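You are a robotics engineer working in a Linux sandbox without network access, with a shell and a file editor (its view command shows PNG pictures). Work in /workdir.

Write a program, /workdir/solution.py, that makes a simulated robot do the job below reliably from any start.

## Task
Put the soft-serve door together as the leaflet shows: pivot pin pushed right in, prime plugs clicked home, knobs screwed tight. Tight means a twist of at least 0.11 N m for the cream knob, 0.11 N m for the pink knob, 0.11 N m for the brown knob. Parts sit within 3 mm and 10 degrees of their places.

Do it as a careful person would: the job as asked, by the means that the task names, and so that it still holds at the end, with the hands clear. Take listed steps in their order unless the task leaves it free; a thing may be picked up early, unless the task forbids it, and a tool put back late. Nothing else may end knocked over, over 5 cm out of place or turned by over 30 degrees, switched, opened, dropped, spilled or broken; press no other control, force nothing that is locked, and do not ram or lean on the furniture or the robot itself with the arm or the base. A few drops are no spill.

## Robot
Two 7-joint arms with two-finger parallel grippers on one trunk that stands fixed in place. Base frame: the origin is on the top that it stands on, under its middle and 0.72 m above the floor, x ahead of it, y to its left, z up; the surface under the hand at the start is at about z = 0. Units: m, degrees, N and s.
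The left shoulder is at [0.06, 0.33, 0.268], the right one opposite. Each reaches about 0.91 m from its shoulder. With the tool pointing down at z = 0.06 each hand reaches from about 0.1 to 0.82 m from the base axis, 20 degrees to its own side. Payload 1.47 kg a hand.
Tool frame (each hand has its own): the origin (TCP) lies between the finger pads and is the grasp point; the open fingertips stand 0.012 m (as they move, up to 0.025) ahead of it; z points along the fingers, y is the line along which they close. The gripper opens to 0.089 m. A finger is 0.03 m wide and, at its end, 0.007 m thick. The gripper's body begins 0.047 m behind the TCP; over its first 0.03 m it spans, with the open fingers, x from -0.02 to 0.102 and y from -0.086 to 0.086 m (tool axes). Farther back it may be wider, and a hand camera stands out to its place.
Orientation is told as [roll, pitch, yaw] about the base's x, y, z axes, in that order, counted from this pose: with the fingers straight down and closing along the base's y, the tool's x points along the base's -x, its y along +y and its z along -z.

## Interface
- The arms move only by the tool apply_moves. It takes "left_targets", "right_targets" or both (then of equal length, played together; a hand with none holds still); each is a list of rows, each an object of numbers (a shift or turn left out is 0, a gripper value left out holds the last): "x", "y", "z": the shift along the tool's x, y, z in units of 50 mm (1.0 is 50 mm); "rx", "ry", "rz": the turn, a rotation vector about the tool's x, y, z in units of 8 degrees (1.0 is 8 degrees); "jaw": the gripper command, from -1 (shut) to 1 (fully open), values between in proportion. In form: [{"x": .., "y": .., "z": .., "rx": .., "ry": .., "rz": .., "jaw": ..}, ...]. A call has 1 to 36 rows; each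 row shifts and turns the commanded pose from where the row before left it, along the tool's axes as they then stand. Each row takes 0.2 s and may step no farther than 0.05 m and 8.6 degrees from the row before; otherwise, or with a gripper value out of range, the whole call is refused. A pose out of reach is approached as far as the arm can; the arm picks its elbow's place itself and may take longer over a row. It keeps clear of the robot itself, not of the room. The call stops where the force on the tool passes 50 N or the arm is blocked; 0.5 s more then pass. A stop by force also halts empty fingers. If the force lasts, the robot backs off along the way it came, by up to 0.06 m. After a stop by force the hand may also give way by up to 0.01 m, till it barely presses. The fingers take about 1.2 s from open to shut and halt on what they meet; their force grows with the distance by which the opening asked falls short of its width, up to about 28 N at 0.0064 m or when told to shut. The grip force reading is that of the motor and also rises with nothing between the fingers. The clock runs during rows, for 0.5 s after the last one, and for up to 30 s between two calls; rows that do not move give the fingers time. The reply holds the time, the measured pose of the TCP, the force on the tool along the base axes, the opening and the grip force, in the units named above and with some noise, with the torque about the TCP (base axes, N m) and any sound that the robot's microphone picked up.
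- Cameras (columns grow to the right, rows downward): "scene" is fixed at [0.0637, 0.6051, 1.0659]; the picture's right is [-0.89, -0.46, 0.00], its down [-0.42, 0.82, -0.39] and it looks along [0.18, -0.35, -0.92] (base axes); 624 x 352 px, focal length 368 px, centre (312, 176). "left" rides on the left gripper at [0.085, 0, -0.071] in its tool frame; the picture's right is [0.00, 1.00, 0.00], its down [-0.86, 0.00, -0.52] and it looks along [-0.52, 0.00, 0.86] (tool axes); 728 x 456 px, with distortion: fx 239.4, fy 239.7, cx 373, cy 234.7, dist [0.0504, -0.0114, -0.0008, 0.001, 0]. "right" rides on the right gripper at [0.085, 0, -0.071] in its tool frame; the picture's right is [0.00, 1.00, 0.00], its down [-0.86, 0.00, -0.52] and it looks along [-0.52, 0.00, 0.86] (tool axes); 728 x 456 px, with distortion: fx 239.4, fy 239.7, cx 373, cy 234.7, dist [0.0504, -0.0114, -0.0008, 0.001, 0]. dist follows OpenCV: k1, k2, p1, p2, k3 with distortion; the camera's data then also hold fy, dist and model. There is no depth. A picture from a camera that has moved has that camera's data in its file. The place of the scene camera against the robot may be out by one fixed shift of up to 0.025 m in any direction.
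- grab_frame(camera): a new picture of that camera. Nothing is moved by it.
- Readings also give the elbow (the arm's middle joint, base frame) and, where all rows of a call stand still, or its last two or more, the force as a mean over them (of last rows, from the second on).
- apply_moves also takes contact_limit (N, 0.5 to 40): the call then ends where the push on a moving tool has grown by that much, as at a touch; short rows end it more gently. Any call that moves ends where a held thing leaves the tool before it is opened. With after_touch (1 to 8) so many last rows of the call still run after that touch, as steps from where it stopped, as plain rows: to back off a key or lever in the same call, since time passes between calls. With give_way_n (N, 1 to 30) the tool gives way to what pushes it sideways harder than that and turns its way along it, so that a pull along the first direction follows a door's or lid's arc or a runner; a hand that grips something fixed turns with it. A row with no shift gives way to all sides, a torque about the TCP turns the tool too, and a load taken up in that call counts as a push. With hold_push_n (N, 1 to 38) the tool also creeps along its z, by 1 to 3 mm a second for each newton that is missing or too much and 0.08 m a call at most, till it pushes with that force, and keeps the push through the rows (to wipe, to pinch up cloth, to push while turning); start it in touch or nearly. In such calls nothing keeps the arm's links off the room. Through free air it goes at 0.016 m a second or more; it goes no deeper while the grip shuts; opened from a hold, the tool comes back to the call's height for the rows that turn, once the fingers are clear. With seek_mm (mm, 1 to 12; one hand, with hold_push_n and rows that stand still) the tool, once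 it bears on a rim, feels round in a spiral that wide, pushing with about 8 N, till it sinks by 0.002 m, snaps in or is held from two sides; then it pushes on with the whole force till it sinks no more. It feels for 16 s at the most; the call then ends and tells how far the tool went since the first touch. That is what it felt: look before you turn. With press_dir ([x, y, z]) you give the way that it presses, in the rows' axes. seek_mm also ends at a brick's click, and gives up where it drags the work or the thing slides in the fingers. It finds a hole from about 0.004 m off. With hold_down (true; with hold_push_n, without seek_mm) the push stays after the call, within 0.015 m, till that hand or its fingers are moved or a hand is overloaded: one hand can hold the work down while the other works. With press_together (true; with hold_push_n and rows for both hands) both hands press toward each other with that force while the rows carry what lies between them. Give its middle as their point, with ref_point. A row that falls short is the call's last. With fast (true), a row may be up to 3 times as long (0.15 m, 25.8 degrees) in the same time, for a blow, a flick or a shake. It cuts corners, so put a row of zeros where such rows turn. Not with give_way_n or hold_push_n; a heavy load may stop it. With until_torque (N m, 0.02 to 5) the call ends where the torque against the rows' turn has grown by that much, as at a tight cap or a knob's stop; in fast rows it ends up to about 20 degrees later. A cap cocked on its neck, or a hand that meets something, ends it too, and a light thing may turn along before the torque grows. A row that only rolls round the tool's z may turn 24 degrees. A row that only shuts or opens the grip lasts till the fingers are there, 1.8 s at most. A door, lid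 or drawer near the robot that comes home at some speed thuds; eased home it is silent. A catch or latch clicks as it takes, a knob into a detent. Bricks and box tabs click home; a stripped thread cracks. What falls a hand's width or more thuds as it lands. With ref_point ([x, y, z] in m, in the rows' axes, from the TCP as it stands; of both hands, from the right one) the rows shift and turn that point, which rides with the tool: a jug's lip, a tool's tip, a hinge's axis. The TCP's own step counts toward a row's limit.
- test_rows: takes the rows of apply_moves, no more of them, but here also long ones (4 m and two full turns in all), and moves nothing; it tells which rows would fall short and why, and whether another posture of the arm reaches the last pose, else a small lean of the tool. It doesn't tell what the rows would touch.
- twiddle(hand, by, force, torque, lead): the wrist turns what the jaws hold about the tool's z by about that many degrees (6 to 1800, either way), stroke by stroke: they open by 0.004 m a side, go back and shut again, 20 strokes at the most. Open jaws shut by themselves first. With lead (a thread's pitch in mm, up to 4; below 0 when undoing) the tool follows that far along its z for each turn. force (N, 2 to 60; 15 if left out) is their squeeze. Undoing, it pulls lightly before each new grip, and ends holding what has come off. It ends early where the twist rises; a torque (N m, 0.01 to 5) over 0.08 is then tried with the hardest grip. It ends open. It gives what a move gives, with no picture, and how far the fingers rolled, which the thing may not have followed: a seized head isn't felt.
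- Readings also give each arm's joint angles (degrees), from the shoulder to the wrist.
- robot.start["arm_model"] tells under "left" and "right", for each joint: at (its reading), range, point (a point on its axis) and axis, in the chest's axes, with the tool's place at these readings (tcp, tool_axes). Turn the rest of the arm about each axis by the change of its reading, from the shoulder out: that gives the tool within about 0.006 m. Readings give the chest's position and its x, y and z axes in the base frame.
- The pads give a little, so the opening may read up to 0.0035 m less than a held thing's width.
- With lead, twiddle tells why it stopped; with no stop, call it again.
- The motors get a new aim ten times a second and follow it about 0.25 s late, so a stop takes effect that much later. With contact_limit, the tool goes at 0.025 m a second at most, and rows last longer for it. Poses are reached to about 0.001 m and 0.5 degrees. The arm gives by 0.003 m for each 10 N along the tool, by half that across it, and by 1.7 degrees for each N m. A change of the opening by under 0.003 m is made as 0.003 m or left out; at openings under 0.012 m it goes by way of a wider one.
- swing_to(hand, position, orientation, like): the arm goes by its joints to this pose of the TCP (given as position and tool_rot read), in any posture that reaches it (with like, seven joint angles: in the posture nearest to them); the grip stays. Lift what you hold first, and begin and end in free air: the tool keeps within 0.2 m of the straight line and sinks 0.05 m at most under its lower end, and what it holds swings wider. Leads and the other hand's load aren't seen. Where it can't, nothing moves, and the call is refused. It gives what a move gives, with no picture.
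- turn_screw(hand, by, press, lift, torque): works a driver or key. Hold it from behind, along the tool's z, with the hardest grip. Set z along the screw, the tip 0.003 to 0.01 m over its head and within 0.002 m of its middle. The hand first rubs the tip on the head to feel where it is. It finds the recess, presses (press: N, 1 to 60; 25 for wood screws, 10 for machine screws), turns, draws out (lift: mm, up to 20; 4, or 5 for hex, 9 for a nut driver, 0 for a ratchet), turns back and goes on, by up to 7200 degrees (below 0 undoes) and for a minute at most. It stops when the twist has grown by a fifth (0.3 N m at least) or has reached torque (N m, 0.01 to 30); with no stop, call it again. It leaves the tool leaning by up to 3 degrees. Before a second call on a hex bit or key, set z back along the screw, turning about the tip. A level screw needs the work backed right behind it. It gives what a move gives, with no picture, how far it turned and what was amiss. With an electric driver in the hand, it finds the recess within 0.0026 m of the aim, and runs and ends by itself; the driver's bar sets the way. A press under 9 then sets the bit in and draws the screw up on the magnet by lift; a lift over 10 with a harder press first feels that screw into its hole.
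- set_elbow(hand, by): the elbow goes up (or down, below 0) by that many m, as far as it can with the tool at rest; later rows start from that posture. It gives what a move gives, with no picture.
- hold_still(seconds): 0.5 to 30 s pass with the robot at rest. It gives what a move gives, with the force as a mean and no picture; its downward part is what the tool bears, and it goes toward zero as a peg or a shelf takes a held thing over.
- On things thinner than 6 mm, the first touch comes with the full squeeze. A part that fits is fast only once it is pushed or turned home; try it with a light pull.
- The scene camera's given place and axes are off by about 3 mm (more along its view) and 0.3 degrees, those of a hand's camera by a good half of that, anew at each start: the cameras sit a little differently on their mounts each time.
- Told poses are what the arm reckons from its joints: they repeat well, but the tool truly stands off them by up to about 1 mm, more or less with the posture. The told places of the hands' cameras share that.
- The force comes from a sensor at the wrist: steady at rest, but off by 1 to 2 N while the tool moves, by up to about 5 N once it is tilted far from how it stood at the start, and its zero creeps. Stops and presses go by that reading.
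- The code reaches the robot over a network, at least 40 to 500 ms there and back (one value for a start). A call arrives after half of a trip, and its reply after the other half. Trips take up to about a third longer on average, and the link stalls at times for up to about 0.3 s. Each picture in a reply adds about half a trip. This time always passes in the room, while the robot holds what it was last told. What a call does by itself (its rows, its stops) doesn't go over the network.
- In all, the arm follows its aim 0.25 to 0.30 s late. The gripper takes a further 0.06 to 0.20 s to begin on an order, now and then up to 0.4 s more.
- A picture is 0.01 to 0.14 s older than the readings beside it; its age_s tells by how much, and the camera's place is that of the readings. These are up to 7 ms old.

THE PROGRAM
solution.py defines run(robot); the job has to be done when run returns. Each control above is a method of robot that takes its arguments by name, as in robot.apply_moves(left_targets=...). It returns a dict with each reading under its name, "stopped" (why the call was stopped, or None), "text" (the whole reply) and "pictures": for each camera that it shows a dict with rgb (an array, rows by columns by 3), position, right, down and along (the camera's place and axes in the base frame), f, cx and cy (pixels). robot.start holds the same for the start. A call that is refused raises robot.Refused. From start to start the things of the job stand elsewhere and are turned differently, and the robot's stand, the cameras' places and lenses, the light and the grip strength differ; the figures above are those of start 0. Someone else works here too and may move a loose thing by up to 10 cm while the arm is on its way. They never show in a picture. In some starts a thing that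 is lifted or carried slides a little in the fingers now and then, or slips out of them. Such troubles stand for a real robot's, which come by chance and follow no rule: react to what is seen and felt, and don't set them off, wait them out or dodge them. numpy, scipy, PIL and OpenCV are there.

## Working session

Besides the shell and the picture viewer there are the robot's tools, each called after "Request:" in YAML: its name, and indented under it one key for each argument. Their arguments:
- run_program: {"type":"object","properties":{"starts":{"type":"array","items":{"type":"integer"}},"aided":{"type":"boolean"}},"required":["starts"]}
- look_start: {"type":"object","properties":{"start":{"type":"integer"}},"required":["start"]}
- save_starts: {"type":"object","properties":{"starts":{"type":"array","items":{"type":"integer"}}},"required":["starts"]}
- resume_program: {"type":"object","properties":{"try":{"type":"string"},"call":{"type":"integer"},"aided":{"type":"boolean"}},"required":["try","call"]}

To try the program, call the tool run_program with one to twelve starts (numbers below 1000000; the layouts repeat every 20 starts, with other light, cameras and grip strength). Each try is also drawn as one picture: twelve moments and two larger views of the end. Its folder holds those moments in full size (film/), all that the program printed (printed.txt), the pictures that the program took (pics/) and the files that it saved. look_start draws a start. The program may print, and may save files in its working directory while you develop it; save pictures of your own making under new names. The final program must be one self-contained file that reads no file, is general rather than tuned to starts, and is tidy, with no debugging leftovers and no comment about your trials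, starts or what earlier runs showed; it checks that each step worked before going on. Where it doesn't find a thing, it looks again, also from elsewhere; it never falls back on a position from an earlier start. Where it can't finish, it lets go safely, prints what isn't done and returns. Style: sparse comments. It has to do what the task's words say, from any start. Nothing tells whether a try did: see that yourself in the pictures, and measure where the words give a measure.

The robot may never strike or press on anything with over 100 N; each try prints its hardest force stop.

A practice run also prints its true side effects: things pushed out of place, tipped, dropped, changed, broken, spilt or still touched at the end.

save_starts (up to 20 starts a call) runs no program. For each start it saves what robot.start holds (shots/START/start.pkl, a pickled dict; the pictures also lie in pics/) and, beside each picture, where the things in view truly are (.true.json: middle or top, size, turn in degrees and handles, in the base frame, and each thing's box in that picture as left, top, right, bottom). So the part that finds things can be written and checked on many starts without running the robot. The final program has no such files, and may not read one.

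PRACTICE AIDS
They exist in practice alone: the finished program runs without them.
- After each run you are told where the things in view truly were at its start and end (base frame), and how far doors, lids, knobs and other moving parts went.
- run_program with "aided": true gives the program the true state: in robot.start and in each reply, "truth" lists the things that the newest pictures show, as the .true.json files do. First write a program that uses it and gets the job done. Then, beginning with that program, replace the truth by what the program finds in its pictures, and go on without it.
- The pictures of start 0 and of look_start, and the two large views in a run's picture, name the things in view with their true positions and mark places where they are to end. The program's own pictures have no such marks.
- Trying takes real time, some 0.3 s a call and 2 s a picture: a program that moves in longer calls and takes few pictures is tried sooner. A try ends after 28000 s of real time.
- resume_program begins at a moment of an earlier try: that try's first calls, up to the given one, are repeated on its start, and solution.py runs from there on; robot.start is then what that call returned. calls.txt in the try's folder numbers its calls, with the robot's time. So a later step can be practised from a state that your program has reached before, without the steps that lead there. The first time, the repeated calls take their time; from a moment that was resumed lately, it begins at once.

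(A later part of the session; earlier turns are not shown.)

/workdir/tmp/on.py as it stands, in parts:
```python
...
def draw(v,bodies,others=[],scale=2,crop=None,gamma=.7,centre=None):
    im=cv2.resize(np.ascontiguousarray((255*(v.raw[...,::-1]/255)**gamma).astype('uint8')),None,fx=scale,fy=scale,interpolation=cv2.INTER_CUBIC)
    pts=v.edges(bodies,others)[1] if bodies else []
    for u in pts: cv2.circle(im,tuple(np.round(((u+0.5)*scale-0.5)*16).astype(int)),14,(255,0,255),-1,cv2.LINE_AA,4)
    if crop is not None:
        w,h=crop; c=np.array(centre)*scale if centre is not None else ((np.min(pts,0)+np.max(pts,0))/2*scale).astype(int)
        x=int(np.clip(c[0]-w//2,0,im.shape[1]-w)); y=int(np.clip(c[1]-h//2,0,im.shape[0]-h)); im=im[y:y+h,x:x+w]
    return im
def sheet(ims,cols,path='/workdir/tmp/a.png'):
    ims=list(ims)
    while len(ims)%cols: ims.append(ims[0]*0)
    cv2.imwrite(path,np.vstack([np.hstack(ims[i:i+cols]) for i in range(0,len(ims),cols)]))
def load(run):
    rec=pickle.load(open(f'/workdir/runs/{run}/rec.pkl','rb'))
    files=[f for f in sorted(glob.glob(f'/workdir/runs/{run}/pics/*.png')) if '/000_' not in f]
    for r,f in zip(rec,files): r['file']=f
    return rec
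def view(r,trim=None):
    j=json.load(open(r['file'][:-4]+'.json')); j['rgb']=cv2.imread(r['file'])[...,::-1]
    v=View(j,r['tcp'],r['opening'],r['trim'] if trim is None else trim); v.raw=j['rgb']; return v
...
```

```bash
cd /workdir && cat dev/job.py; cat tmp/on.py
```

```text
@dataclass
class Kind:
    """How one sort of part is handled. Lengths in mm, along the part's axis from its leading end."""
    shape: Shape
    width: float     # between the fingers
    spread: float    # opening that clears it
    tips: float      # where the fingertips go
    sunk: float      # depth in the rack
    entry: float     # depth in the door
    shorts: range    # how far from its seat it may be let go
    symmetry: float  # degrees after which it looks the same; 0 for round
    spins: tuple     # turns of the hand about the part's axis
    leans: tuple = (0, 6, 11, 16, 21, 27, -8, -16, -24)
    tilts: tuple = (0,)


ANY = (0, 30, -30, 60, -60, 90, -90, 135, -135, 180)
KINDS = {
    'seal': Kind(SEAL, 20, 42, -4, 5, 12, range(7, 16), 0, (0, 15, -15, 180, 165, -165), (0, 8, -8, 15, -15), (0, 5, -5, 9, -9)),
    'liner': Kind(LINER, 34, 46, 81.6, 35, 79, range(1), 0, ANY),
    'valve': Kind(VALVE, 25, 35, 68, 35, 55, range(10), 180, (0, 30, -30, 50, -50, 70, -70, 180, 150, -150)),
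    'lever': Kind(LEVER, 11, 24, 27, 9, 21, range(1), 360, (0, 30, -30, 60, -60)),
    'pin': Kind(PIN, 6, 22, 103, 12, 154, range(69, 70), 0, (0, 8, -8, 16, -16, 24, -24), (0,)),
    'card': Kind(CARD, 3, 20, 42, 20, 12, range(1), 360, (-90, 90)),
    'plug': Kind(PLUG, 18, 30, 25, 23, 22, range(12, 13), 0, ANY),
    'knob': Kind(KNOB, 26, 40, 24, 12, 6, range(1), 0, ANY),
}
ALONG_Y = pose(turn=(90, 0, 0))
TWIST = 0.16


class Stand:
    """The door or a rack, with the parts that are on it."""

    def __init__(self, name, shape, plate=None):
        self.name, self.shape, self.plate = name, shape, plate
        self.frame = None
        self.parts = {}

    def members(self, but=None):
        return [(self.shape, np.eye(4))] + [(part.kind.shape, place) for part, place in self.parts.items() if part is not but]


class Part:
    def __init__(self, name, rack, slot, seat):
        self.name, self.sort = name, name.split()[-1]
        self.kind = KINDS[self.sort]
        self.rack, self.slot, self.seat = rack, slot, seat
        rack.parts[self] = slot

    def grip(self, spin, lean, tilt):
        """The tool's pose in the part's frame."""
        if self.sort == 'pin':
            tips = inv(ALONG_Y) @ at(0, -self.kind.tips, -7, 90)
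        else:
            tips = at(z=self.kind.tips + 8 * abs(np.sin(np.radians(lean))), yaw=180)
        return at(yaw=spin) @ tips @ DOWN @ pose(turn=(tilt, -lean, 0)) @ at(z=-reach_of_tips(self.kind.width))

    def seats(self, spin):
        """The part's places in the door that are as good as each other, the handiest for this spin first."""
        step = self.kind.symmetry
        turns = [step * round(-spin / step)] if step else [other - spin for other in self.kind.spins]
        return [self.seat @ at(yaw=turn) for turn in turns]


class Job:
    def __init__(self, robot):
        self.robot = robot
        self.hand = self.spare = None
        self.door = Stand('door', DOOR)
        seals = Stand('seal rack', SEAL_RACK, (-30, 30, -85, 85, 11))
        valves = Stand('valve rack', VALVE_RACK, (-75, 85, -85, 85, 41.6))
        levers = Stand('lever rack', LEVER_RACK, (-70, 140, -90, 90, 15))
        self.racks = seals, valves, levers
        rows = {'left': 55, 'middle': 0, 'right': -55}.items()
        self.todo = [Part(f'{side} seal', seals, at(0, y, 19), at(0, y, 122)) for side, y in rows]
        self.todo += [Part(f'{side} liner', valves, at(55, y, 7), at(0, y, 46)) for side, y in rows]
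        self.todo += [Part(f'{side} valve', valves, at(0, y, 7), at(0, y, 81)) for side, y in rows]
        self.todo += [Part(f'{side} lever', levers, at(0, y, 6), at(-32.3, y, 137.5)) for side, y in rows]
        self.todo += [Part('pivot pin', levers, at(125, 84, 32.5) @ ALONG_Y, at(-32.3, 74, 147.7) @ ALONG_Y)]
        self.todo += [Part(f'{name} card', levers, at(-55, y0, 15), at(42.7, y, 122)) for name, y0, y in (('vanilla', -40, 55), ('chocolate', 40, -55))]
        self.todo += [Part(f'{side} plug', valves, at(-50, 28 * s, 19), at(2, 102 * s, 103)) for side, s in (('left', 1), ('right', -1))]
        self.todo += [Part(f'{name} knob', levers, at(70, y0, 15), at(-32.3, y, 203)) for name, y0, y in (('cream', 0, 55), ('pink', -55, 0), ('brown', 55, -55))]

    def bodies(self, but=None):
        """All that is known to stand on the table, except for one stand or part."""
        stands = [s for s in (self.door, *self.racks) if s is not but and s.frame is not None]
        return [body for stand in stands for body in placed(stand.members(but), stand.frame)]

    def find(self, stand, views, middle, span, yaws):
        members, others, found = stand.members(), self.bodies(stand), []
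        for _, guess in locate(views, members, middle, span, yaws, stand.plate):
            frame = fit(views, members, guess, (10, 10, 2, 0.05, 0.05, 5), others)[0]
            found.append((*support(views, placed(members, frame), others), frame))
        share, count, frame = max(found, key=lambda f: f[0])
        log('FIND', stand.name, flat(frame), [(round(f[0], 2), f[1]) for f in found])  # dev
        if share > 0.45 and count > 80:
            stand.frame = frame
            return True
        return False

    def survey(self):
        hands = [Hand(self.robot, side) for side in ('left', 'right')]
        views = []
        for hand in sorted(hands, key=lambda h: abs(h.pose[1, 3])):
            hand.travel(at(320, 300 * np.sign(hand.base[1]), 360, 180) @ DOWN)
            views.append(hand.look())
        if not self.find(self.door, views, (0.27, 0), (0.15, 0.5), np.arange(-40, 41, 2)):
            raise Trouble('the door was not found')
        self.spare, self.hand = sorted(hands, key=lambda h: h.base[1] * self.door.frame[1, 3])
        self.spare.travel(at(300, 500 * np.sign(self.spare.base[1]), 360, 180) @ DOWN)
        for rack in self.racks:
            if not self.find(rack, views, (0.25, self.door.frame[1, 3]), (0.25, 0.5), np.arange(-90, 90, 3)):
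                raise Trouble(f'the {rack.name} was not found')
        self.calibrate()

    def calibrate(self):
        hand, door, views = self.hand, self.door, []
        for yaw in (120, 180, 240):
            goal = door.frame @ at(5, 0, 230, yaw) @ DOWN
            hand.move(goal) if views else hand.travel(goal)
            views.append(hand.look())
        door.frame, hand.trim = fit(views, door.members(), lifted_to(door.frame, 0), (5, 5, 0.7, 0.02, 0.02, 2),
                                    reaches=(8, 5, 3, 2, 1.5), trim_sigma=(1.7, 1.7, 1.7, 0.17, 0.17, 0.17))
        log('CAL', flat(door.frame), apart(np.eye(4), hand.trim).round(2).tolist(), support(views, placed(door.members(), door.frame)))  # dev
        tag('cal', frame=door.frame)  # dev

    def room(self, tool, part):
        """The gap (mm) that the hand keeps when it comes down to this pose; the fingers may go closer than the rest."""
        fingers, body = [np.vstack(points) for points in zip(hand_outline(part.kind.width), hand_outline(part.kind.spread))]
        gaps = [99]
        for shape, T in self.bodies(part):
            if np.linalg.norm(T[:2, 3] - tool[:2, 3]) < 0.3:
                gaps += [k * shape.gap(carry(inv(T) @ tool, points), T[2, 2] > 0.9) for k, points in ((4, fingers), (1, body))]
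        return min(gaps)

    def release(self, part, grip, spin):
        """A seat for the part and how far short of it to let go, or None if this grip can't serve at the door."""
        for seat in part.seats(spin):
            if all(self.hand.reaches(self.door.frame @ seat @ at(z=mm) @ grip) for mm in (part.kind.shorts[0], part.kind.entry + 10)):
                for short in part.kind.shorts:
                    if self.room(self.door.frame @ seat @ at(z=short) @ grip, part) > 3:
                        return seat, short

    def plans(self, part):
        """The grips that have room and are in reach at the rack and at the door, best first, each with its release."""
        kind, options = part.kind, []
        for spin, lean, tilt in product(kind.spins, kind.leans, kind.tilts):
            take = part.rack.frame @ part.slot @ part.grip(spin, lean, tilt)
            room = self.room(take, part)
            wrist = np.linalg.norm(carry(take, (0, 0, -0.25))[:2] - self.spare.base) / MM
            if room > 2:
                cost = 0.08 * abs(spin) + abs(lean) + 2 * abs(tilt) + 5 * max(0, 6 - room) + 0.5 * max(0, 220 - wrist)
                options.append((cost, spin, lean, tilt, room))
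        for _, spin, lean, tilt, room in sorted(options):
            grip = part.grip(spin, lean, tilt)
            release = self.hand.reaches(part.rack.frame @ part.slot @ grip) and self.release(part, grip, spin)
            if release:
                log('GRIP', np.array((spin, lean, tilt, room, apart(part.seat, release[0])[5], release[1])))  # dev
                yield grip, *release

    def refit(self, part):
        """Corrects the rack's pose from a new picture; tells whether it stands about where it stood."""
        rack, view = part.rack, self.hand.look()
        others = self.bodies(rack)
        frame = fit([view], rack.members(), lifted_to(rack.frame, 0), (6, 6, 0.4, 0.02, 0.02, 3), others, (10, 7, 4, 3, 2, 1.5))[0]
        share = support([view], placed(rack.members(), frame), others)
        own = support([view], [(part.kind.shape, frame @ part.slot)], others + placed(rack.members(), frame))
        log('REFIT', apart(rack.frame, frame), np.round(share, 2).tolist(), np.round(own, 2).tolist(), 'at', flat(frame @ part.slot), truth(part.sort, (frame @ part.slot)[:3, 3]))  # dev
        tag('rack', part=part.name, frame=frame, slot=part.slot, present=[p.name for p in rack.parts])  # dev
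        if share[0] > 0.4:
            rack.frame = frame
        return share[0] > 0.4

    def refind(self, rack):
        hand, views = self.hand, []
        x, y = rack.frame[:2, 3] / MM
        for spot in ((max(x + 60, 280), y), (320, y + 120), (320, y - 120)):
            if hand.travel(at(*spot, CRUISE, 180) @ DOWN):
                views.append(hand.look())
                tag('refind', rack=rack.name)  # dev
                if self.find(rack, views, rack.frame[:2, 3], (0.16, 0.16), heading(rack.frame) + np.arange(-60, 61, 3)):
                    return
        raise Trouble(f'the {rack.name} was not found')

    def approach(self, part):
        """Brings the open fingers round the part. Gives the plan's release, or None if the rack was moved."""
        hand = self.hand
        for grip, *release in self.plans(part):
            def over(mm):
                return raised(part.rack.frame @ part.slot @ grip, mm)

            high = max(60, 145 - height(over(0)))
            if not hand.travel(over(high)):
                continue
            hand.jaws(part.kind.spread)
            for up, down in ((high, 25), (25, 0)):
                if not self.refit(part):
                    self.refind(part.rack)
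                    return None
                if not (hand.move(over(up), contact_limit=4) and hand.can_move(over(0)) and hand.move(over(down), contact_limit=4)):
                    log('TOUCH')  # dev
                    break
            else:
                return release
        raise Trouble('it is out of reach')

    def pick(self, part):
        hand, kind = self.hand, part.kind
        release = next(filter(None, (self.approach(part) for _ in range(4))), None)
        if not release:
            raise Trouble('its rack keeps moving')
        hand.jaws(kind.width if part.sort == 'seal' else 0)
        if abs(hand.opening - kind.width) > 2.5:
            raise Trouble('grip missed')
        del part.rack.parts[part]
        grip = inv(part.rack.frame @ part.slot) @ hand.pose
        self.peek(part, grip, 'gripped')  # dev
        hand.move(raised(hand.aim, kind.sunk + 8), contact_limit=12)
        self.peek(part, grip, 'lifted')  # dev
        return grip, *release

    def peek(self, part, grip, name, view=None):  # dev
        view or self.hand.look()  # dev
        T = self.hand.pose @ inv(grip)  # dev
        length = dict(seal=4, liner=90, valve=82, lever=71, pin=174, card=60, plug=40, knob=48)[part.sort]  # dev
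        centre = carry(T, (15.5 * MM * (part.sort == 'lever'), 0, length / 2 * MM))  # dev
        t = truth(part.sort, centre)  # dev
        log('HELD', name, round(self.hand.opening, 1), t and (self.hand.pose[:3, :3].T @ (t[0] - centre / MM), round((t[1] + 90 - heading(T) + 180) % 360 - 180), t[2]))  # dev
        tag(name, part=part.name, grip=grip, door=self.door.frame)  # dev

    def ring_offset(self, view, T):
        """Where the middle of the red ring near T lies in T's plane (mm), or None if it is not there."""
        grid = np.mgrid[-27:27.1:0.5, -22:22.1:0.5, 2:3].reshape(3, -1).T
        red = redness(view.sample(view.project(carry(T, grid * MM))))
        log('RED', round(red.sum() / 4), red @ grid[:, :2] / (red.sum() + 1e-9))  # dev
        return red @ grid[:, :2] / red.sum() if red.sum() / 4 > 150 else None

    def regrip(self, part, grip, view):
        """The grip as the picture shows it, as a part may slide in the fingers."""
        if abs(self.hand.opening - part.kind.width) > 2.5:
            raise Trouble('dropped')
        if part.sort == 'seal':
            held = inv(grip) @ at(yaw=heading(grip))
            offset = self.ring_offset(view, view.tool @ held)
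            if offset is None:
                raise Trouble('dropped')
            return inv(held @ at(offset[0]) @ at(yaw=-heading(grip)))
        pivot = at(z=part.kind.tips + 10, yaw=np.degrees(np.arctan2(-grip[0, 1], grip[1, 1])))
        start, members, others = view.tool @ inv(grip) @ pivot, [(part.kind.shape, inv(pivot))], self.bodies()
        turns = part.sort in ('valve', 'lever')
        found = []
        for pitch, yaw in product((0, 5, -5), (0, 6, -6, 12, -12) if turns else (0,)):
            frame = fit([view], members, start @ pose(turn=(0, pitch, yaw)), (1.5, 0.4, 1.5, 0.2, 2, 4 if turns else 0.2), others, (5, 3, 2, 1.5))[0]
            slide = apart(start, frame)
            found.append((support([view], placed(members, frame), others)[0] - 0.004 * np.linalg.norm(slide), slide))
        share, slide = max(found, key=lambda f: f[0])
        log('SLIDE', slide, round(share, 2), round(found[0][0], 2))  # dev
        if np.linalg.norm(slide[:3]) < 2.5 and abs(slide[4]) < 2.5:
            slide[:5] = 0
        if abs(slide[5]) < 2 or not turns:
            slide[5] = 0
        return pivot @ inv(nudge(slide)) @ inv(pivot) @ grip

    def insert(self, part, grip, seat, short):
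        hand, kind, door = self.hand, part.kind, self.door.frame

        def out(mm):
            return door @ seat @ at(z=mm) @ grip

        def home():
            left = apart(door @ seat, hand.pose @ inv(grip))[2]
            log('LEFT', round(left - short, 1))  # dev
            return left < short + 2.5

        clear = kind.entry + 10
        if not hand.travel(out(clear)):
            raise Trouble('the door is out of reach')
        for _ in range(3):
            view = hand.look()
            self.peek(part, grip, 'hover', view)  # dev
            grip = self.regrip(part, grip, view)
            others = self.bodies() + [(kind.shape, view.tool @ inv(grip))]
            door = fit([view], [(DOOR, np.eye(4))], self.door.frame, (0.7, 0.7, 0.2, 0.02, 0.02, 0.2), others, (3, 2, 1.5))[0]
            log('DOOR', apart(self.door.frame, door))  # dev
            hand.move(out(clear - 4), contact_limit=6)
            hand.move(out(short or -3), contact_limit=14 if part.sort == 'plug' else 6)
            if home():
                break
            self.peek(part, grip, 'stuck')  # dev
            hand.seek(-(door @ seat)[:3, 2], 12 if part.sort == 'plug' else 6)
            if home():
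                break
            hand.move(out(clear), contact_limit=15)
        else:
            raise Trouble('stuck')
        self.peek(part, grip, 'seated')  # dev
        hand.jaws(kind.spread - 2)
        if part.sort == 'pin':
            self.push_pin(door @ seat @ at(z=174 + 15.5 - kind.tips) @ grip, short)
        if part.sort == 'plug':
            self.press_plug(part)
        if part.sort == 'knob':
            self.tighten(part)
            seat = raised(seat, -6)
        self.door.parts[part] = seat
        hand.move(raised(hand.aim, 45))
        view = hand.look()
        tag('done', part=part.name, door=self.door.frame, seat=seat)  # dev
        log('DONE', np.round(support([view], [(kind.shape, door @ seat)], self.bodies(part)), 2).tolist(), truth(part.sort, (door @ seat @ at(z=30))[:3, 3]), flat(door @ seat))  # dev

    def push_pin(self, home, short):
        hand = self.hand
        behind = home @ at(short + 11)
        hand.move(hand.aim @ at(z=-38))
        hand.move(behind @ at(z=-38))
        hand.jaws(0)
        hand.move(behind, contact_limit=4)
        hand.move(home @ at(-5), contact_limit=12)
        log('PUSHED', apart(home, hand.pose))  # dev
        hand.move(home @ at(10))

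    def press_plug(self, part):
        hand = self.hand
        home = self.door.frame @ part.seat @ at(z=40 + reach_of_tips(0), yaw=180) @ DOWN
        hand.move(raised(hand.aim, 35))
        hand.move(raised(home, 25))
        hand.jaws(0)
        hand.move(raised(home, -12), contact_limit=35)
        log('PRESSED', apart(home, hand.pose), 'snap' in hand.text)  # dev

    def tighten(self, part):
        hand = self.hand
        for _ in range(6):
            hand.note(self.robot.twiddle(hand=hand.side, by=1800, lead=1.0, torque=TWIST))
            hand.aim = hand.pose
            if hand.stopped:
                break
            hand.move(self.door.frame @ at(*part.seat[:2, 3] / MM, height(hand.pose), heading(inv(self.door.frame) @ hand.pose) + 180) @ DOWN)
        log('TIGHT', hand.stopped)  # dev


def run(robot):
    job = Job(robot)
    job.survey()
    for part in job.todo:
        log('PART', part.name)
        try:
            job.insert(part, *job.pick(part))
        except (Trouble, robot.Refused) as trouble:
            log('TROUBLE', part.name, trouble)
            print('TROUBLE', part.name, trouble)
            job.hand.look(); tag('trouble', part=part.name)
            job.hand.travel(job.door.frame @ at(60, 0, 360, 180) @ DOWN)
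            job.hand.look(); tag('trouble', part=part.name)
            return
import pickle, json, glob, time, re
for f in ('head','vision','models'): exec(open(f'/workdir/dev/{f}.py').read())
np.set_printoptions(precision=2,suppress=True,linewidth=170)
def recview(r,trim=np.eye(4)):
    v=View(r['pic'],r['position'],r['opening']*1000,trim); v.raw=r['pic']['rgb']; return v
def flat(T): return np.r_[T[:3,3]*1000,heading(T)]
def draw(v,bodies,others=[],scale=2,crop=None,gamma=.7,centre=None):
    im=cv2.resize(np.ascontiguousarray((255*(v.raw[...,::-1]/255)**gamma).astype('uint8')),None,fx=scale,fy=scale,interpolation=cv2.INTER_CUBIC)
    pts=v.edges(bodies,others)[1] if bodies else []
    for u in pts: cv2.circle(im,tuple(np.round(((u+0.5)*scale-0.5)*16).astype(int)),14,(255,0,255),-1,cv2.LINE_AA,4)
    if crop is not None:
        w,h=crop; c=np.array(centre)*scale if centre is not None else ((np.min(pts,0)+np.max(pts,0))/2*scale).astype(int)
        x=int(np.clip(c[0]-w//2,0,im.shape[1]-w)); y=int(np.clip(c[1]-h//2,0,im.shape[0]-h)); im=im[y:y+h,x:x+w]
    return im
def sheet(ims,cols,path='/workdir/tmp/a.png'):
    ims=list(ims)
    while len(ims)%cols: ims.append(ims[0]*0)
    cv2.imwrite(path,np.vstack([np.hstack(ims[i:i+cols]) for i in range(0,len(ims),cols)]))
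def load(run):
    rec=pickle.load(open(f'/workdir/runs/{run}/rec.pkl','rb'))
    files=[f for f in sorted(glob.glob(f'/workdir/runs/{run}/pics/*.png')) if '/000_' not in f]
    for r,f in zip(rec,files): r['file']=f
    return rec
def view(r,trim=None):
    j=json.load(open(r['file'][:-4]+'.json')); j['rgb']=cv2.imread(r['file'])[...,::-1]
    v=View(j,r['tcp'],r['opening'],r['trim'] if trim is None else trim); v.raw=j['rgb']; return v
SH=dict(seal=SEAL,liner=LINER,valve=VALVE,lever=LEVER,pin=PIN,card=CARD,plug=PLUG,knob=KNOB)
```

```bash
cd /workdir && cat tmp/t8.py; cat > tmp/t9.py <<'E'
exec(open('/workdir/tmp/on.py').read())
import sys
rec=load('021_start8')
ims=[]
for sort in ('liner','valve','lever','pin','card','plug','knob'):
    for tagn in ('lifted','hover'):
        r=[r for r in rec if r['tag']==tagn and r['part'].endswith(sort)][0]
        v=view(r)
        ims.append(draw(v,[],scale=3,crop=(270,480),centre=(373,215)))
sheet(ims,7)
E
python3 tmp/t9.py
```

```text
exec(open('/workdir/tmp/on.py').read())
np.set_printoptions(precision=1,suppress=True,linewidth=170)
for s in (5,8,14):
    rec=load(f'014_start{s}'); members=[(DOOR,np.eye(4))]
    for r in rec:
        if r['tag']=='done': members.append((SH[r['part'].split()[-1]],inv(r['door'])@r['seat']))
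        if r['tag'] not in ('hover',): continue
        sort=r['part'].split()[-1]
        v=view(r); T=v.tool@inv(r['grip']); S=SH[sort]
        D=fit([v],[(DOOR,np.eye(4))],r['door'],(1,1,0.3,.02,.02,.3),[(S,T)]+placed(members[1:],r['door']),(3,2,1.5))[0]
        out=[s,r['part'].ljust(14),'door',apart(r['door'],D)[[0,1,2,5]],round(support([v],[(DOOR,D)],[(S,T)])[0],2)]
        if sort!='seal':
            F=fit([v],[(S,inv(r['grip']))],v.tool,(1,1,1,.2,1,3),placed(members,D),(3,2,1.5))[0]
            out+=['part',apart(v.tool,F),round(support([v],[(S,F@inv(r['grip']))],placed(members,D))[0],2),'rel',(carry(inv(D),(F@inv(r['grip']))[:3,3])-carry(inv(r['door']),T[:3,3]))/MM]
        print(*out)
```

View /workdir/tmp/a.png

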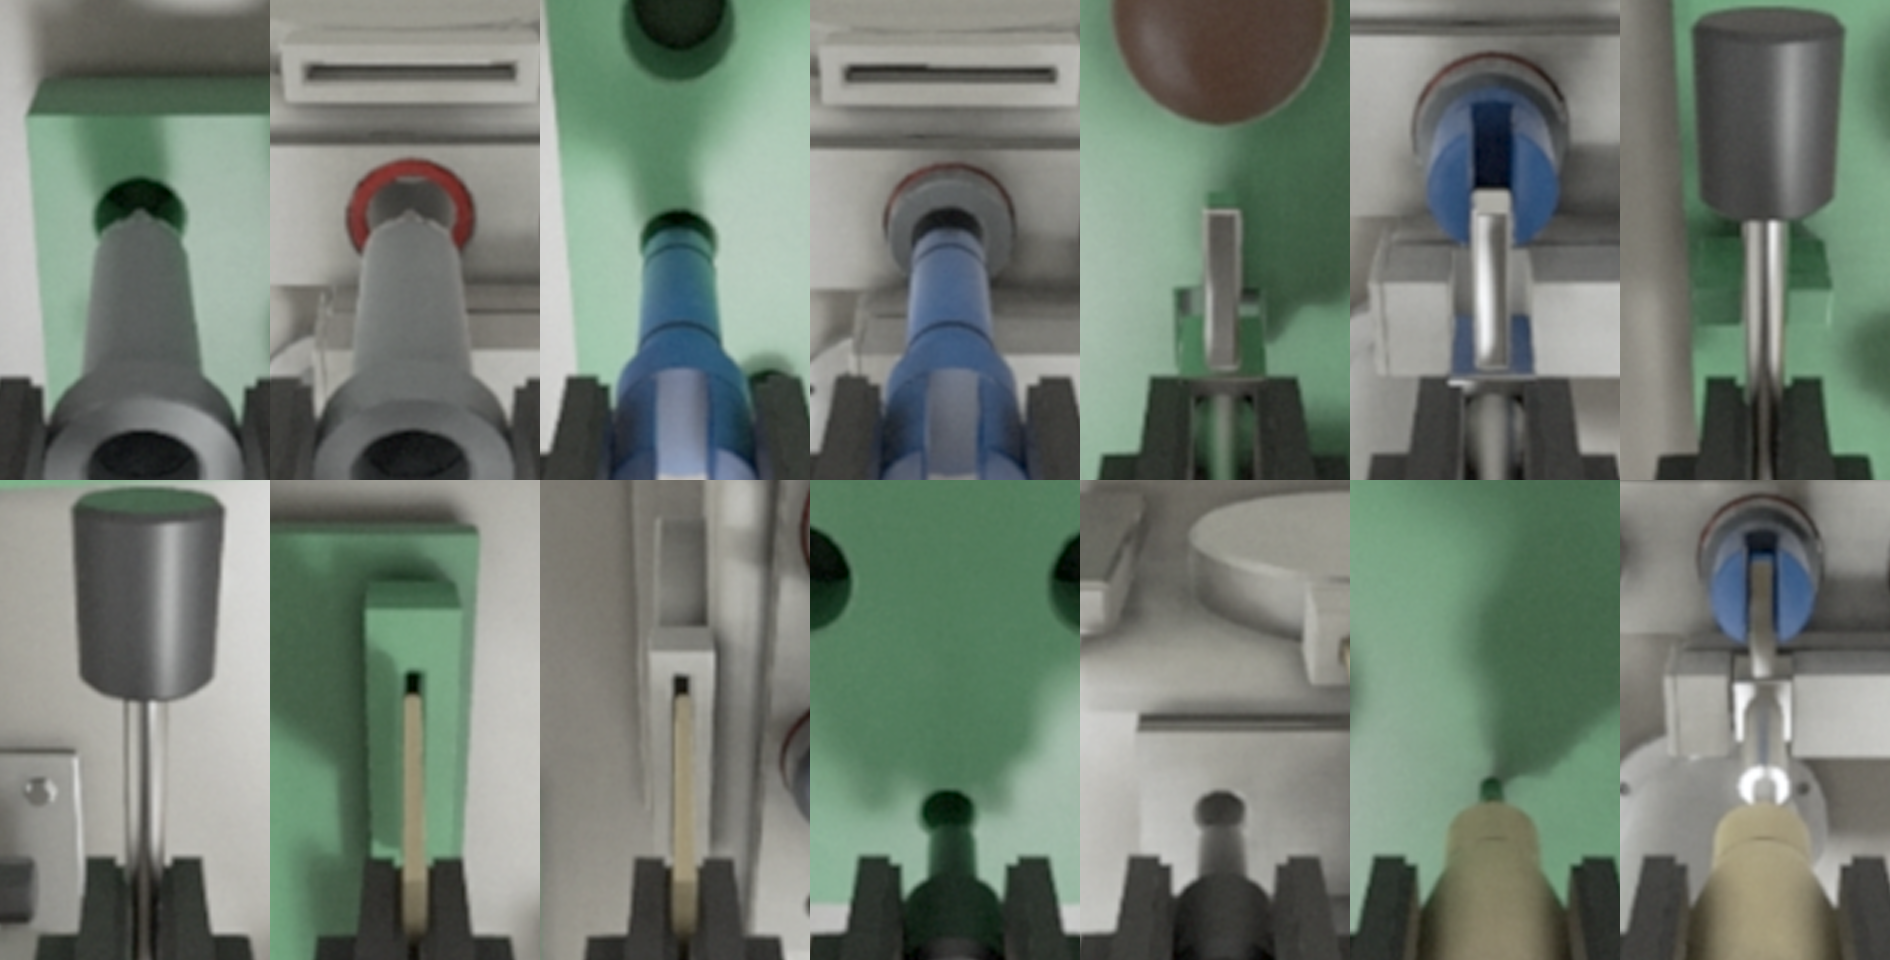

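```bash
cd /workdir && awk '/PART vanilla card/,/PART left plug/' runs/021_start8/log.txt | cut -c1-230 | grep -v picture | head -90
```

```text
543 PART vanilla card
543 GRIP [-90.    0.    0.   59.9   0.    0. ]
545     move<rise [202.3 123.  330.    0.1  -0.   89.9] w 0.0 22.2 F [0.7, 0.0, 0.6] q [ 57 -45  -1 137   0  88 -34] 
547     swing<travel<approach [ 163.4 -126.2  329.8    0.    -0.3   92.1] w 0.0 22.6 F [0.3, -0.5, 0.6] q [ 73  -2   4 102   0  80 -11] 
550     move<travel [ 164.1 -125.7  145.2    0.1   -0.    92.2] w 0.0 22.7 F [0.1, -0.1, 0.5] q [ 71   6   6 125  -1  50 -10] 
551     jaws<approach [ 163.9 -125.3  145.     0.     0.1   92.2] w 20.1 0.1 F [0.7, -0.1, 0.1] q [ 71   5   6 125  -1  50 -10] 
551 REFIT [ 0.3 -0.6 -0.4 -0.  -0.  -0.1] [0.84, 573.0] [0.94, 81.0] at [ 163.9 -126.1   15.1    2. ] (array([ 164., -126.,   45.]), -88.0, 0)
553     move<approach [ 163.6 -126.8  145.2    0.     0.1   92.2] w 20.1 0.0 F [0.7, 0.0, 0.0] q [ 71   6   6 125  -1  50 -10] 
556     move<approach [ 164.1 -126.4  106.5    0.    -0.    92.2] w 20.1 0.0 F [0.7, 0.1, 0.5] q [ 71  10   6 127  -1  44 -10] 
556 REFIT [-0.3  0.   0.2 -0.  -0.   0.1] [0.85, 514.0] [0.94, 79.0] at [ 163.6 -126.2   15.3    2.1] (array([ 164., -126.,   45.]), -88.0, 0)
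558     move<approach [ 164.1 -126.4  106.4    0.     0.1   92.2] w 20.1 0.0 F [0.8, -0.2, 0.5] q [ 71  10   6 127  -1  43 -10] 
560     move<approach [ 163.3 -126.8   81.9    0.     0.1   92.2] w 20.1 0.0 F [0.4, -0.3, 0.8] q [ 75  12   2 128  -1  40 -10] 
561     jaws<pick [ 163.5 -126.7   81.3    0.     0.1   92.2] w 2.8 24.7 F [0.7, 0.0, 0.3] q [ 75  12   2 128  -1  40 -10] 
561 HELD gripped 2.8 (array([-0.2, -0.4,  0.3]), 0, 0)
564     move<pick [ 163.8 -125.8  109.8    0.    -0.    92.2] w 2.8 24.8 F [0.3, 0.2, 0.0] q [ 75   9   2 127   0  44 -10] 
564 HELD lifted 2.8 (array([-0.2, -0.1, -0.2]), 0, 0)
566     move<rise [ 163.6 -126.5  329.7    0.    -0.    92.1] w 2.8 24.9 F [0.5, -0.1, -0.3] q [ 72  -2   5 103   0  79 -11] 
569     swing<travel<insert [277.9 303.7 329.9  -0.1  -0.1  89.8] w 2.8 24.9 F [0.4, -0.2, 0.2] q [  8 -52   0 140   0  91 -83] 
571     move<travel [278.3 303.7 210.2  -0.2  -0.1  89.8] w 2.8 25.1 F [0.6, -0.5, 0.3] q [  8 -54  -1 161  -1  73 -82] 
571 HELD hover 2.8 (array([0.3, 0.6, 0.2]), 0, 0)
571 SLIDE [ 0.5  0.3  0.1 -0.1  0.3  0. ] 0.7 0.7
571 DOOR [-0.1  0.1 -0.  -0.  -0.   0. ]
572     move<insert [278.3 304.5 206.6  -0.1  -0.1  89.8] w 2.8 24.8 F [0.8, -0.2, 0.2] q [  8 -54  -1 162  -1  72 -82] 
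574     move<insert [278.8 304.2 188.2  -0.1  -0.1  89.8] w 2.8 25.0 F [0.6, -0.3, 1.0] q [  8 -53  -1 164  -1  69 -83] stopped in row 1 (left hand): the force on the tool changed by as much as was asked; the commanded pose now li
574 LEFT 0.0
574 HELD seated 2.8 (array([-0.2, -0. ,  0.2]), 0, 0)
576     jaws<insert [278.8 304.3 188.2  -0.1  -0.1  89.8] w 18.0 0.1 F [0.5, -0.3, 0.2] q [  8 -53  -1 164  -1  69 -83] 
578     move<insert [277.9 304.3 233.1  -0.3  -0.   89.8] w 18.0 0.0 F [0.1, 0.0, 0.4] q [  8 -55  -1 158  -1  77 -82] 
578 DONE [0.37, 82.0] (array([275., 305., 152.]), -90.0, 6) [278.4 305.  122.1  -0.2]
578 PART chocolate card
578 GRIP [-90.   0.   0.  70.   0.   0.]
580     move<rise [278.  304.4 329.7  -0.2   0.   89.8] w 18.0 0.0 F [0.5, -0.4, 0.2] q [  9 -52  -1 140  -1  91 -82] 
583     swing<travel<approach [160.6 -45.8 329.6  -0.2  -0.   92.3] w 18.0 0.1 F [0.6, -0.2, 0.1] q [ 73 -18   2 118   0  79 -13] 
586     move<travel [160.1 -46.9 145.3  -0.3  -0.   92.2] w 18.0 0.0 F [0.5, -0.1, 0.4] q [ 71  -8   4 141   1  48 -13] 
588     jaws<approach [160.8 -46.4 145.1  -0.2   0.   92.2] w 20.8 0.1 F [0.7, -0.1, 0.3] q [ 71  -9   4 141   1  48 -13] 
588 REFIT [-0.2  0.1 -0.1  0.  -0.  -0.1] [0.83, 433.0] [0.86, 81.0] at [160.5 -46.1  15.1   2. ] (array([161., -46.,  45.]), -88.0, 0)
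590     move<approach [160.7 -46.5 145.1  -0.3  -0.   92.2] w 20.8 0.0 F [0.6, -0.2, 0.2] q [ 71  -9   4 141   1  48 -13] 
593     move<approach [160.2 -45.9 106.1  -0.2   0.   92.2] w 20.8 0.0 F [0.8, -0.4, 0.6] q [ 70  -4   5 144   0  40 -13] 
593 REFIT [-0.   0.1 -0.1  0.  -0.   0. ] [0.82, 407.0] [0.83, 77.0] at [160.4 -46.   15.    2. ] (array([161., -46.,  45.]), -88.0, 0)
594     move<approach [160.3 -46.1 106.5  -0.3  -0.   92.2] w 20.8 0.2 F [0.7, -0.4, 0.6] q [ 70  -4   5 144   0  40 -13] 
597     move<approach [160.5 -46.4  81.2  -0.2   0.   92.2] w 20.8 0.1 F [0.7, -0.4, 0.6] q [ 70   0   5 145   0  36 -12] 
598     jaws<pick [160.4 -46.3  81.3  -0.2   0.   92.2] w 2.8 24.8 F [0.6, -0.1, 0.3] q [ 70   0   5 145   0  36 -12] 
598 HELD gripped 2.8 (array([0. , 0.4, 0. ]), 0, 0)
601     move<pick [160.5 -45.6 109.5  -0.3  -0.   92.2] w 2.8 25.0 F [0.5, 0.2, 0.0] q [ 70  -4   5 144   0  41 -13] 
601 HELD lifted 2.8 (array([ 0.8, -0.4,  0.2]), 0, 0)
603     move<rise [160.1 -45.  328.7  -0.2  -0.1  92.3] w 2.8 24.7 F [0.8, -0.2, -0.2] q [ 72 -18   3 118   1  79 -13] 
605     swing<travel<insert [277.9 194.9 330.2  -0.2  -0.1  90.3] w 2.8 25.5 F [0.5, -0.3, 0.4] q [ 32 -44   0 137   0  87 -58] 
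607     move<travel [278.3 195.  210.4  -0.2  -0.1  90.2] w 2.8 25.1 F [0.6, 0.0, 0.1] q [ 32 -44   0 156   0  68 -58] 
607 HELD hover 2.8 (array([0.4, 0.4, 0.1]), 0, 0)
607 SLIDE [ 0.5  0.1 -0.2 -0.2  0.1  0.2] 0.78 0.78
607 DOOR [ 0.3  0.1 -0.1  0.   0.  -0.1]
609     move<insert [278.6 194.6 206.2  -0.2  -0.1  89.7] w 2.8 24.6 F [0.5, -0.3, 0.3] q [ 32 -44   0 157   0  67 -58] 
611     move<insert [278.8 194.8 188.3  -0.1  -0.   89.8] w 2.8 25.0 F [0.3, -0.1, 1.0] q [ 32 -43   0 159   0  63 -58] stopped in row 1 (left hand): the force on the tool changed by as much as was asked; the commanded pose now li
611 LEFT -0.1
611 HELD seated 2.8 (array([ 0.1, -0.2,  0. ]), 0, 0)
613     jaws<insert [278.8 194.8 188.3  -0.1  -0.   89.8] w 18.0 0.0 F [0.9, -0.5, 0.5] q [ 32 -43   0 159   0  63 -58] 
614     move<insert [278.3 195.  233.6  -0.2  -0.   89.7] w 18.0 0.0 F [0.8, -0.6, 0.6] q [ 32 -45   0 153   0  72 -58] 
614 DONE [0.75, 87.0] (array([279., 195., 152.]), -90.0, 0) [278.3 194.9 122.1  -0.3]
614 PART left plug
```

```bash
cd /workdir && cat > tmp/t9.py <<'E'
exec(open('/workdir/tmp/on.py').read())
ims=[]
for run in ('021_start8','021_start19'):
  rec=load(run)
  for r in rec:
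    if r['tag'] in ('seated','done') and r['part'].endswith('card'):
        v=view(r)
        ims.append(draw(v,[],scale=3,crop=(300,560),centre=(373,205)))
sheet(ims,6)
E
python3 tmp/t9.py
```

```text
(no output)
```

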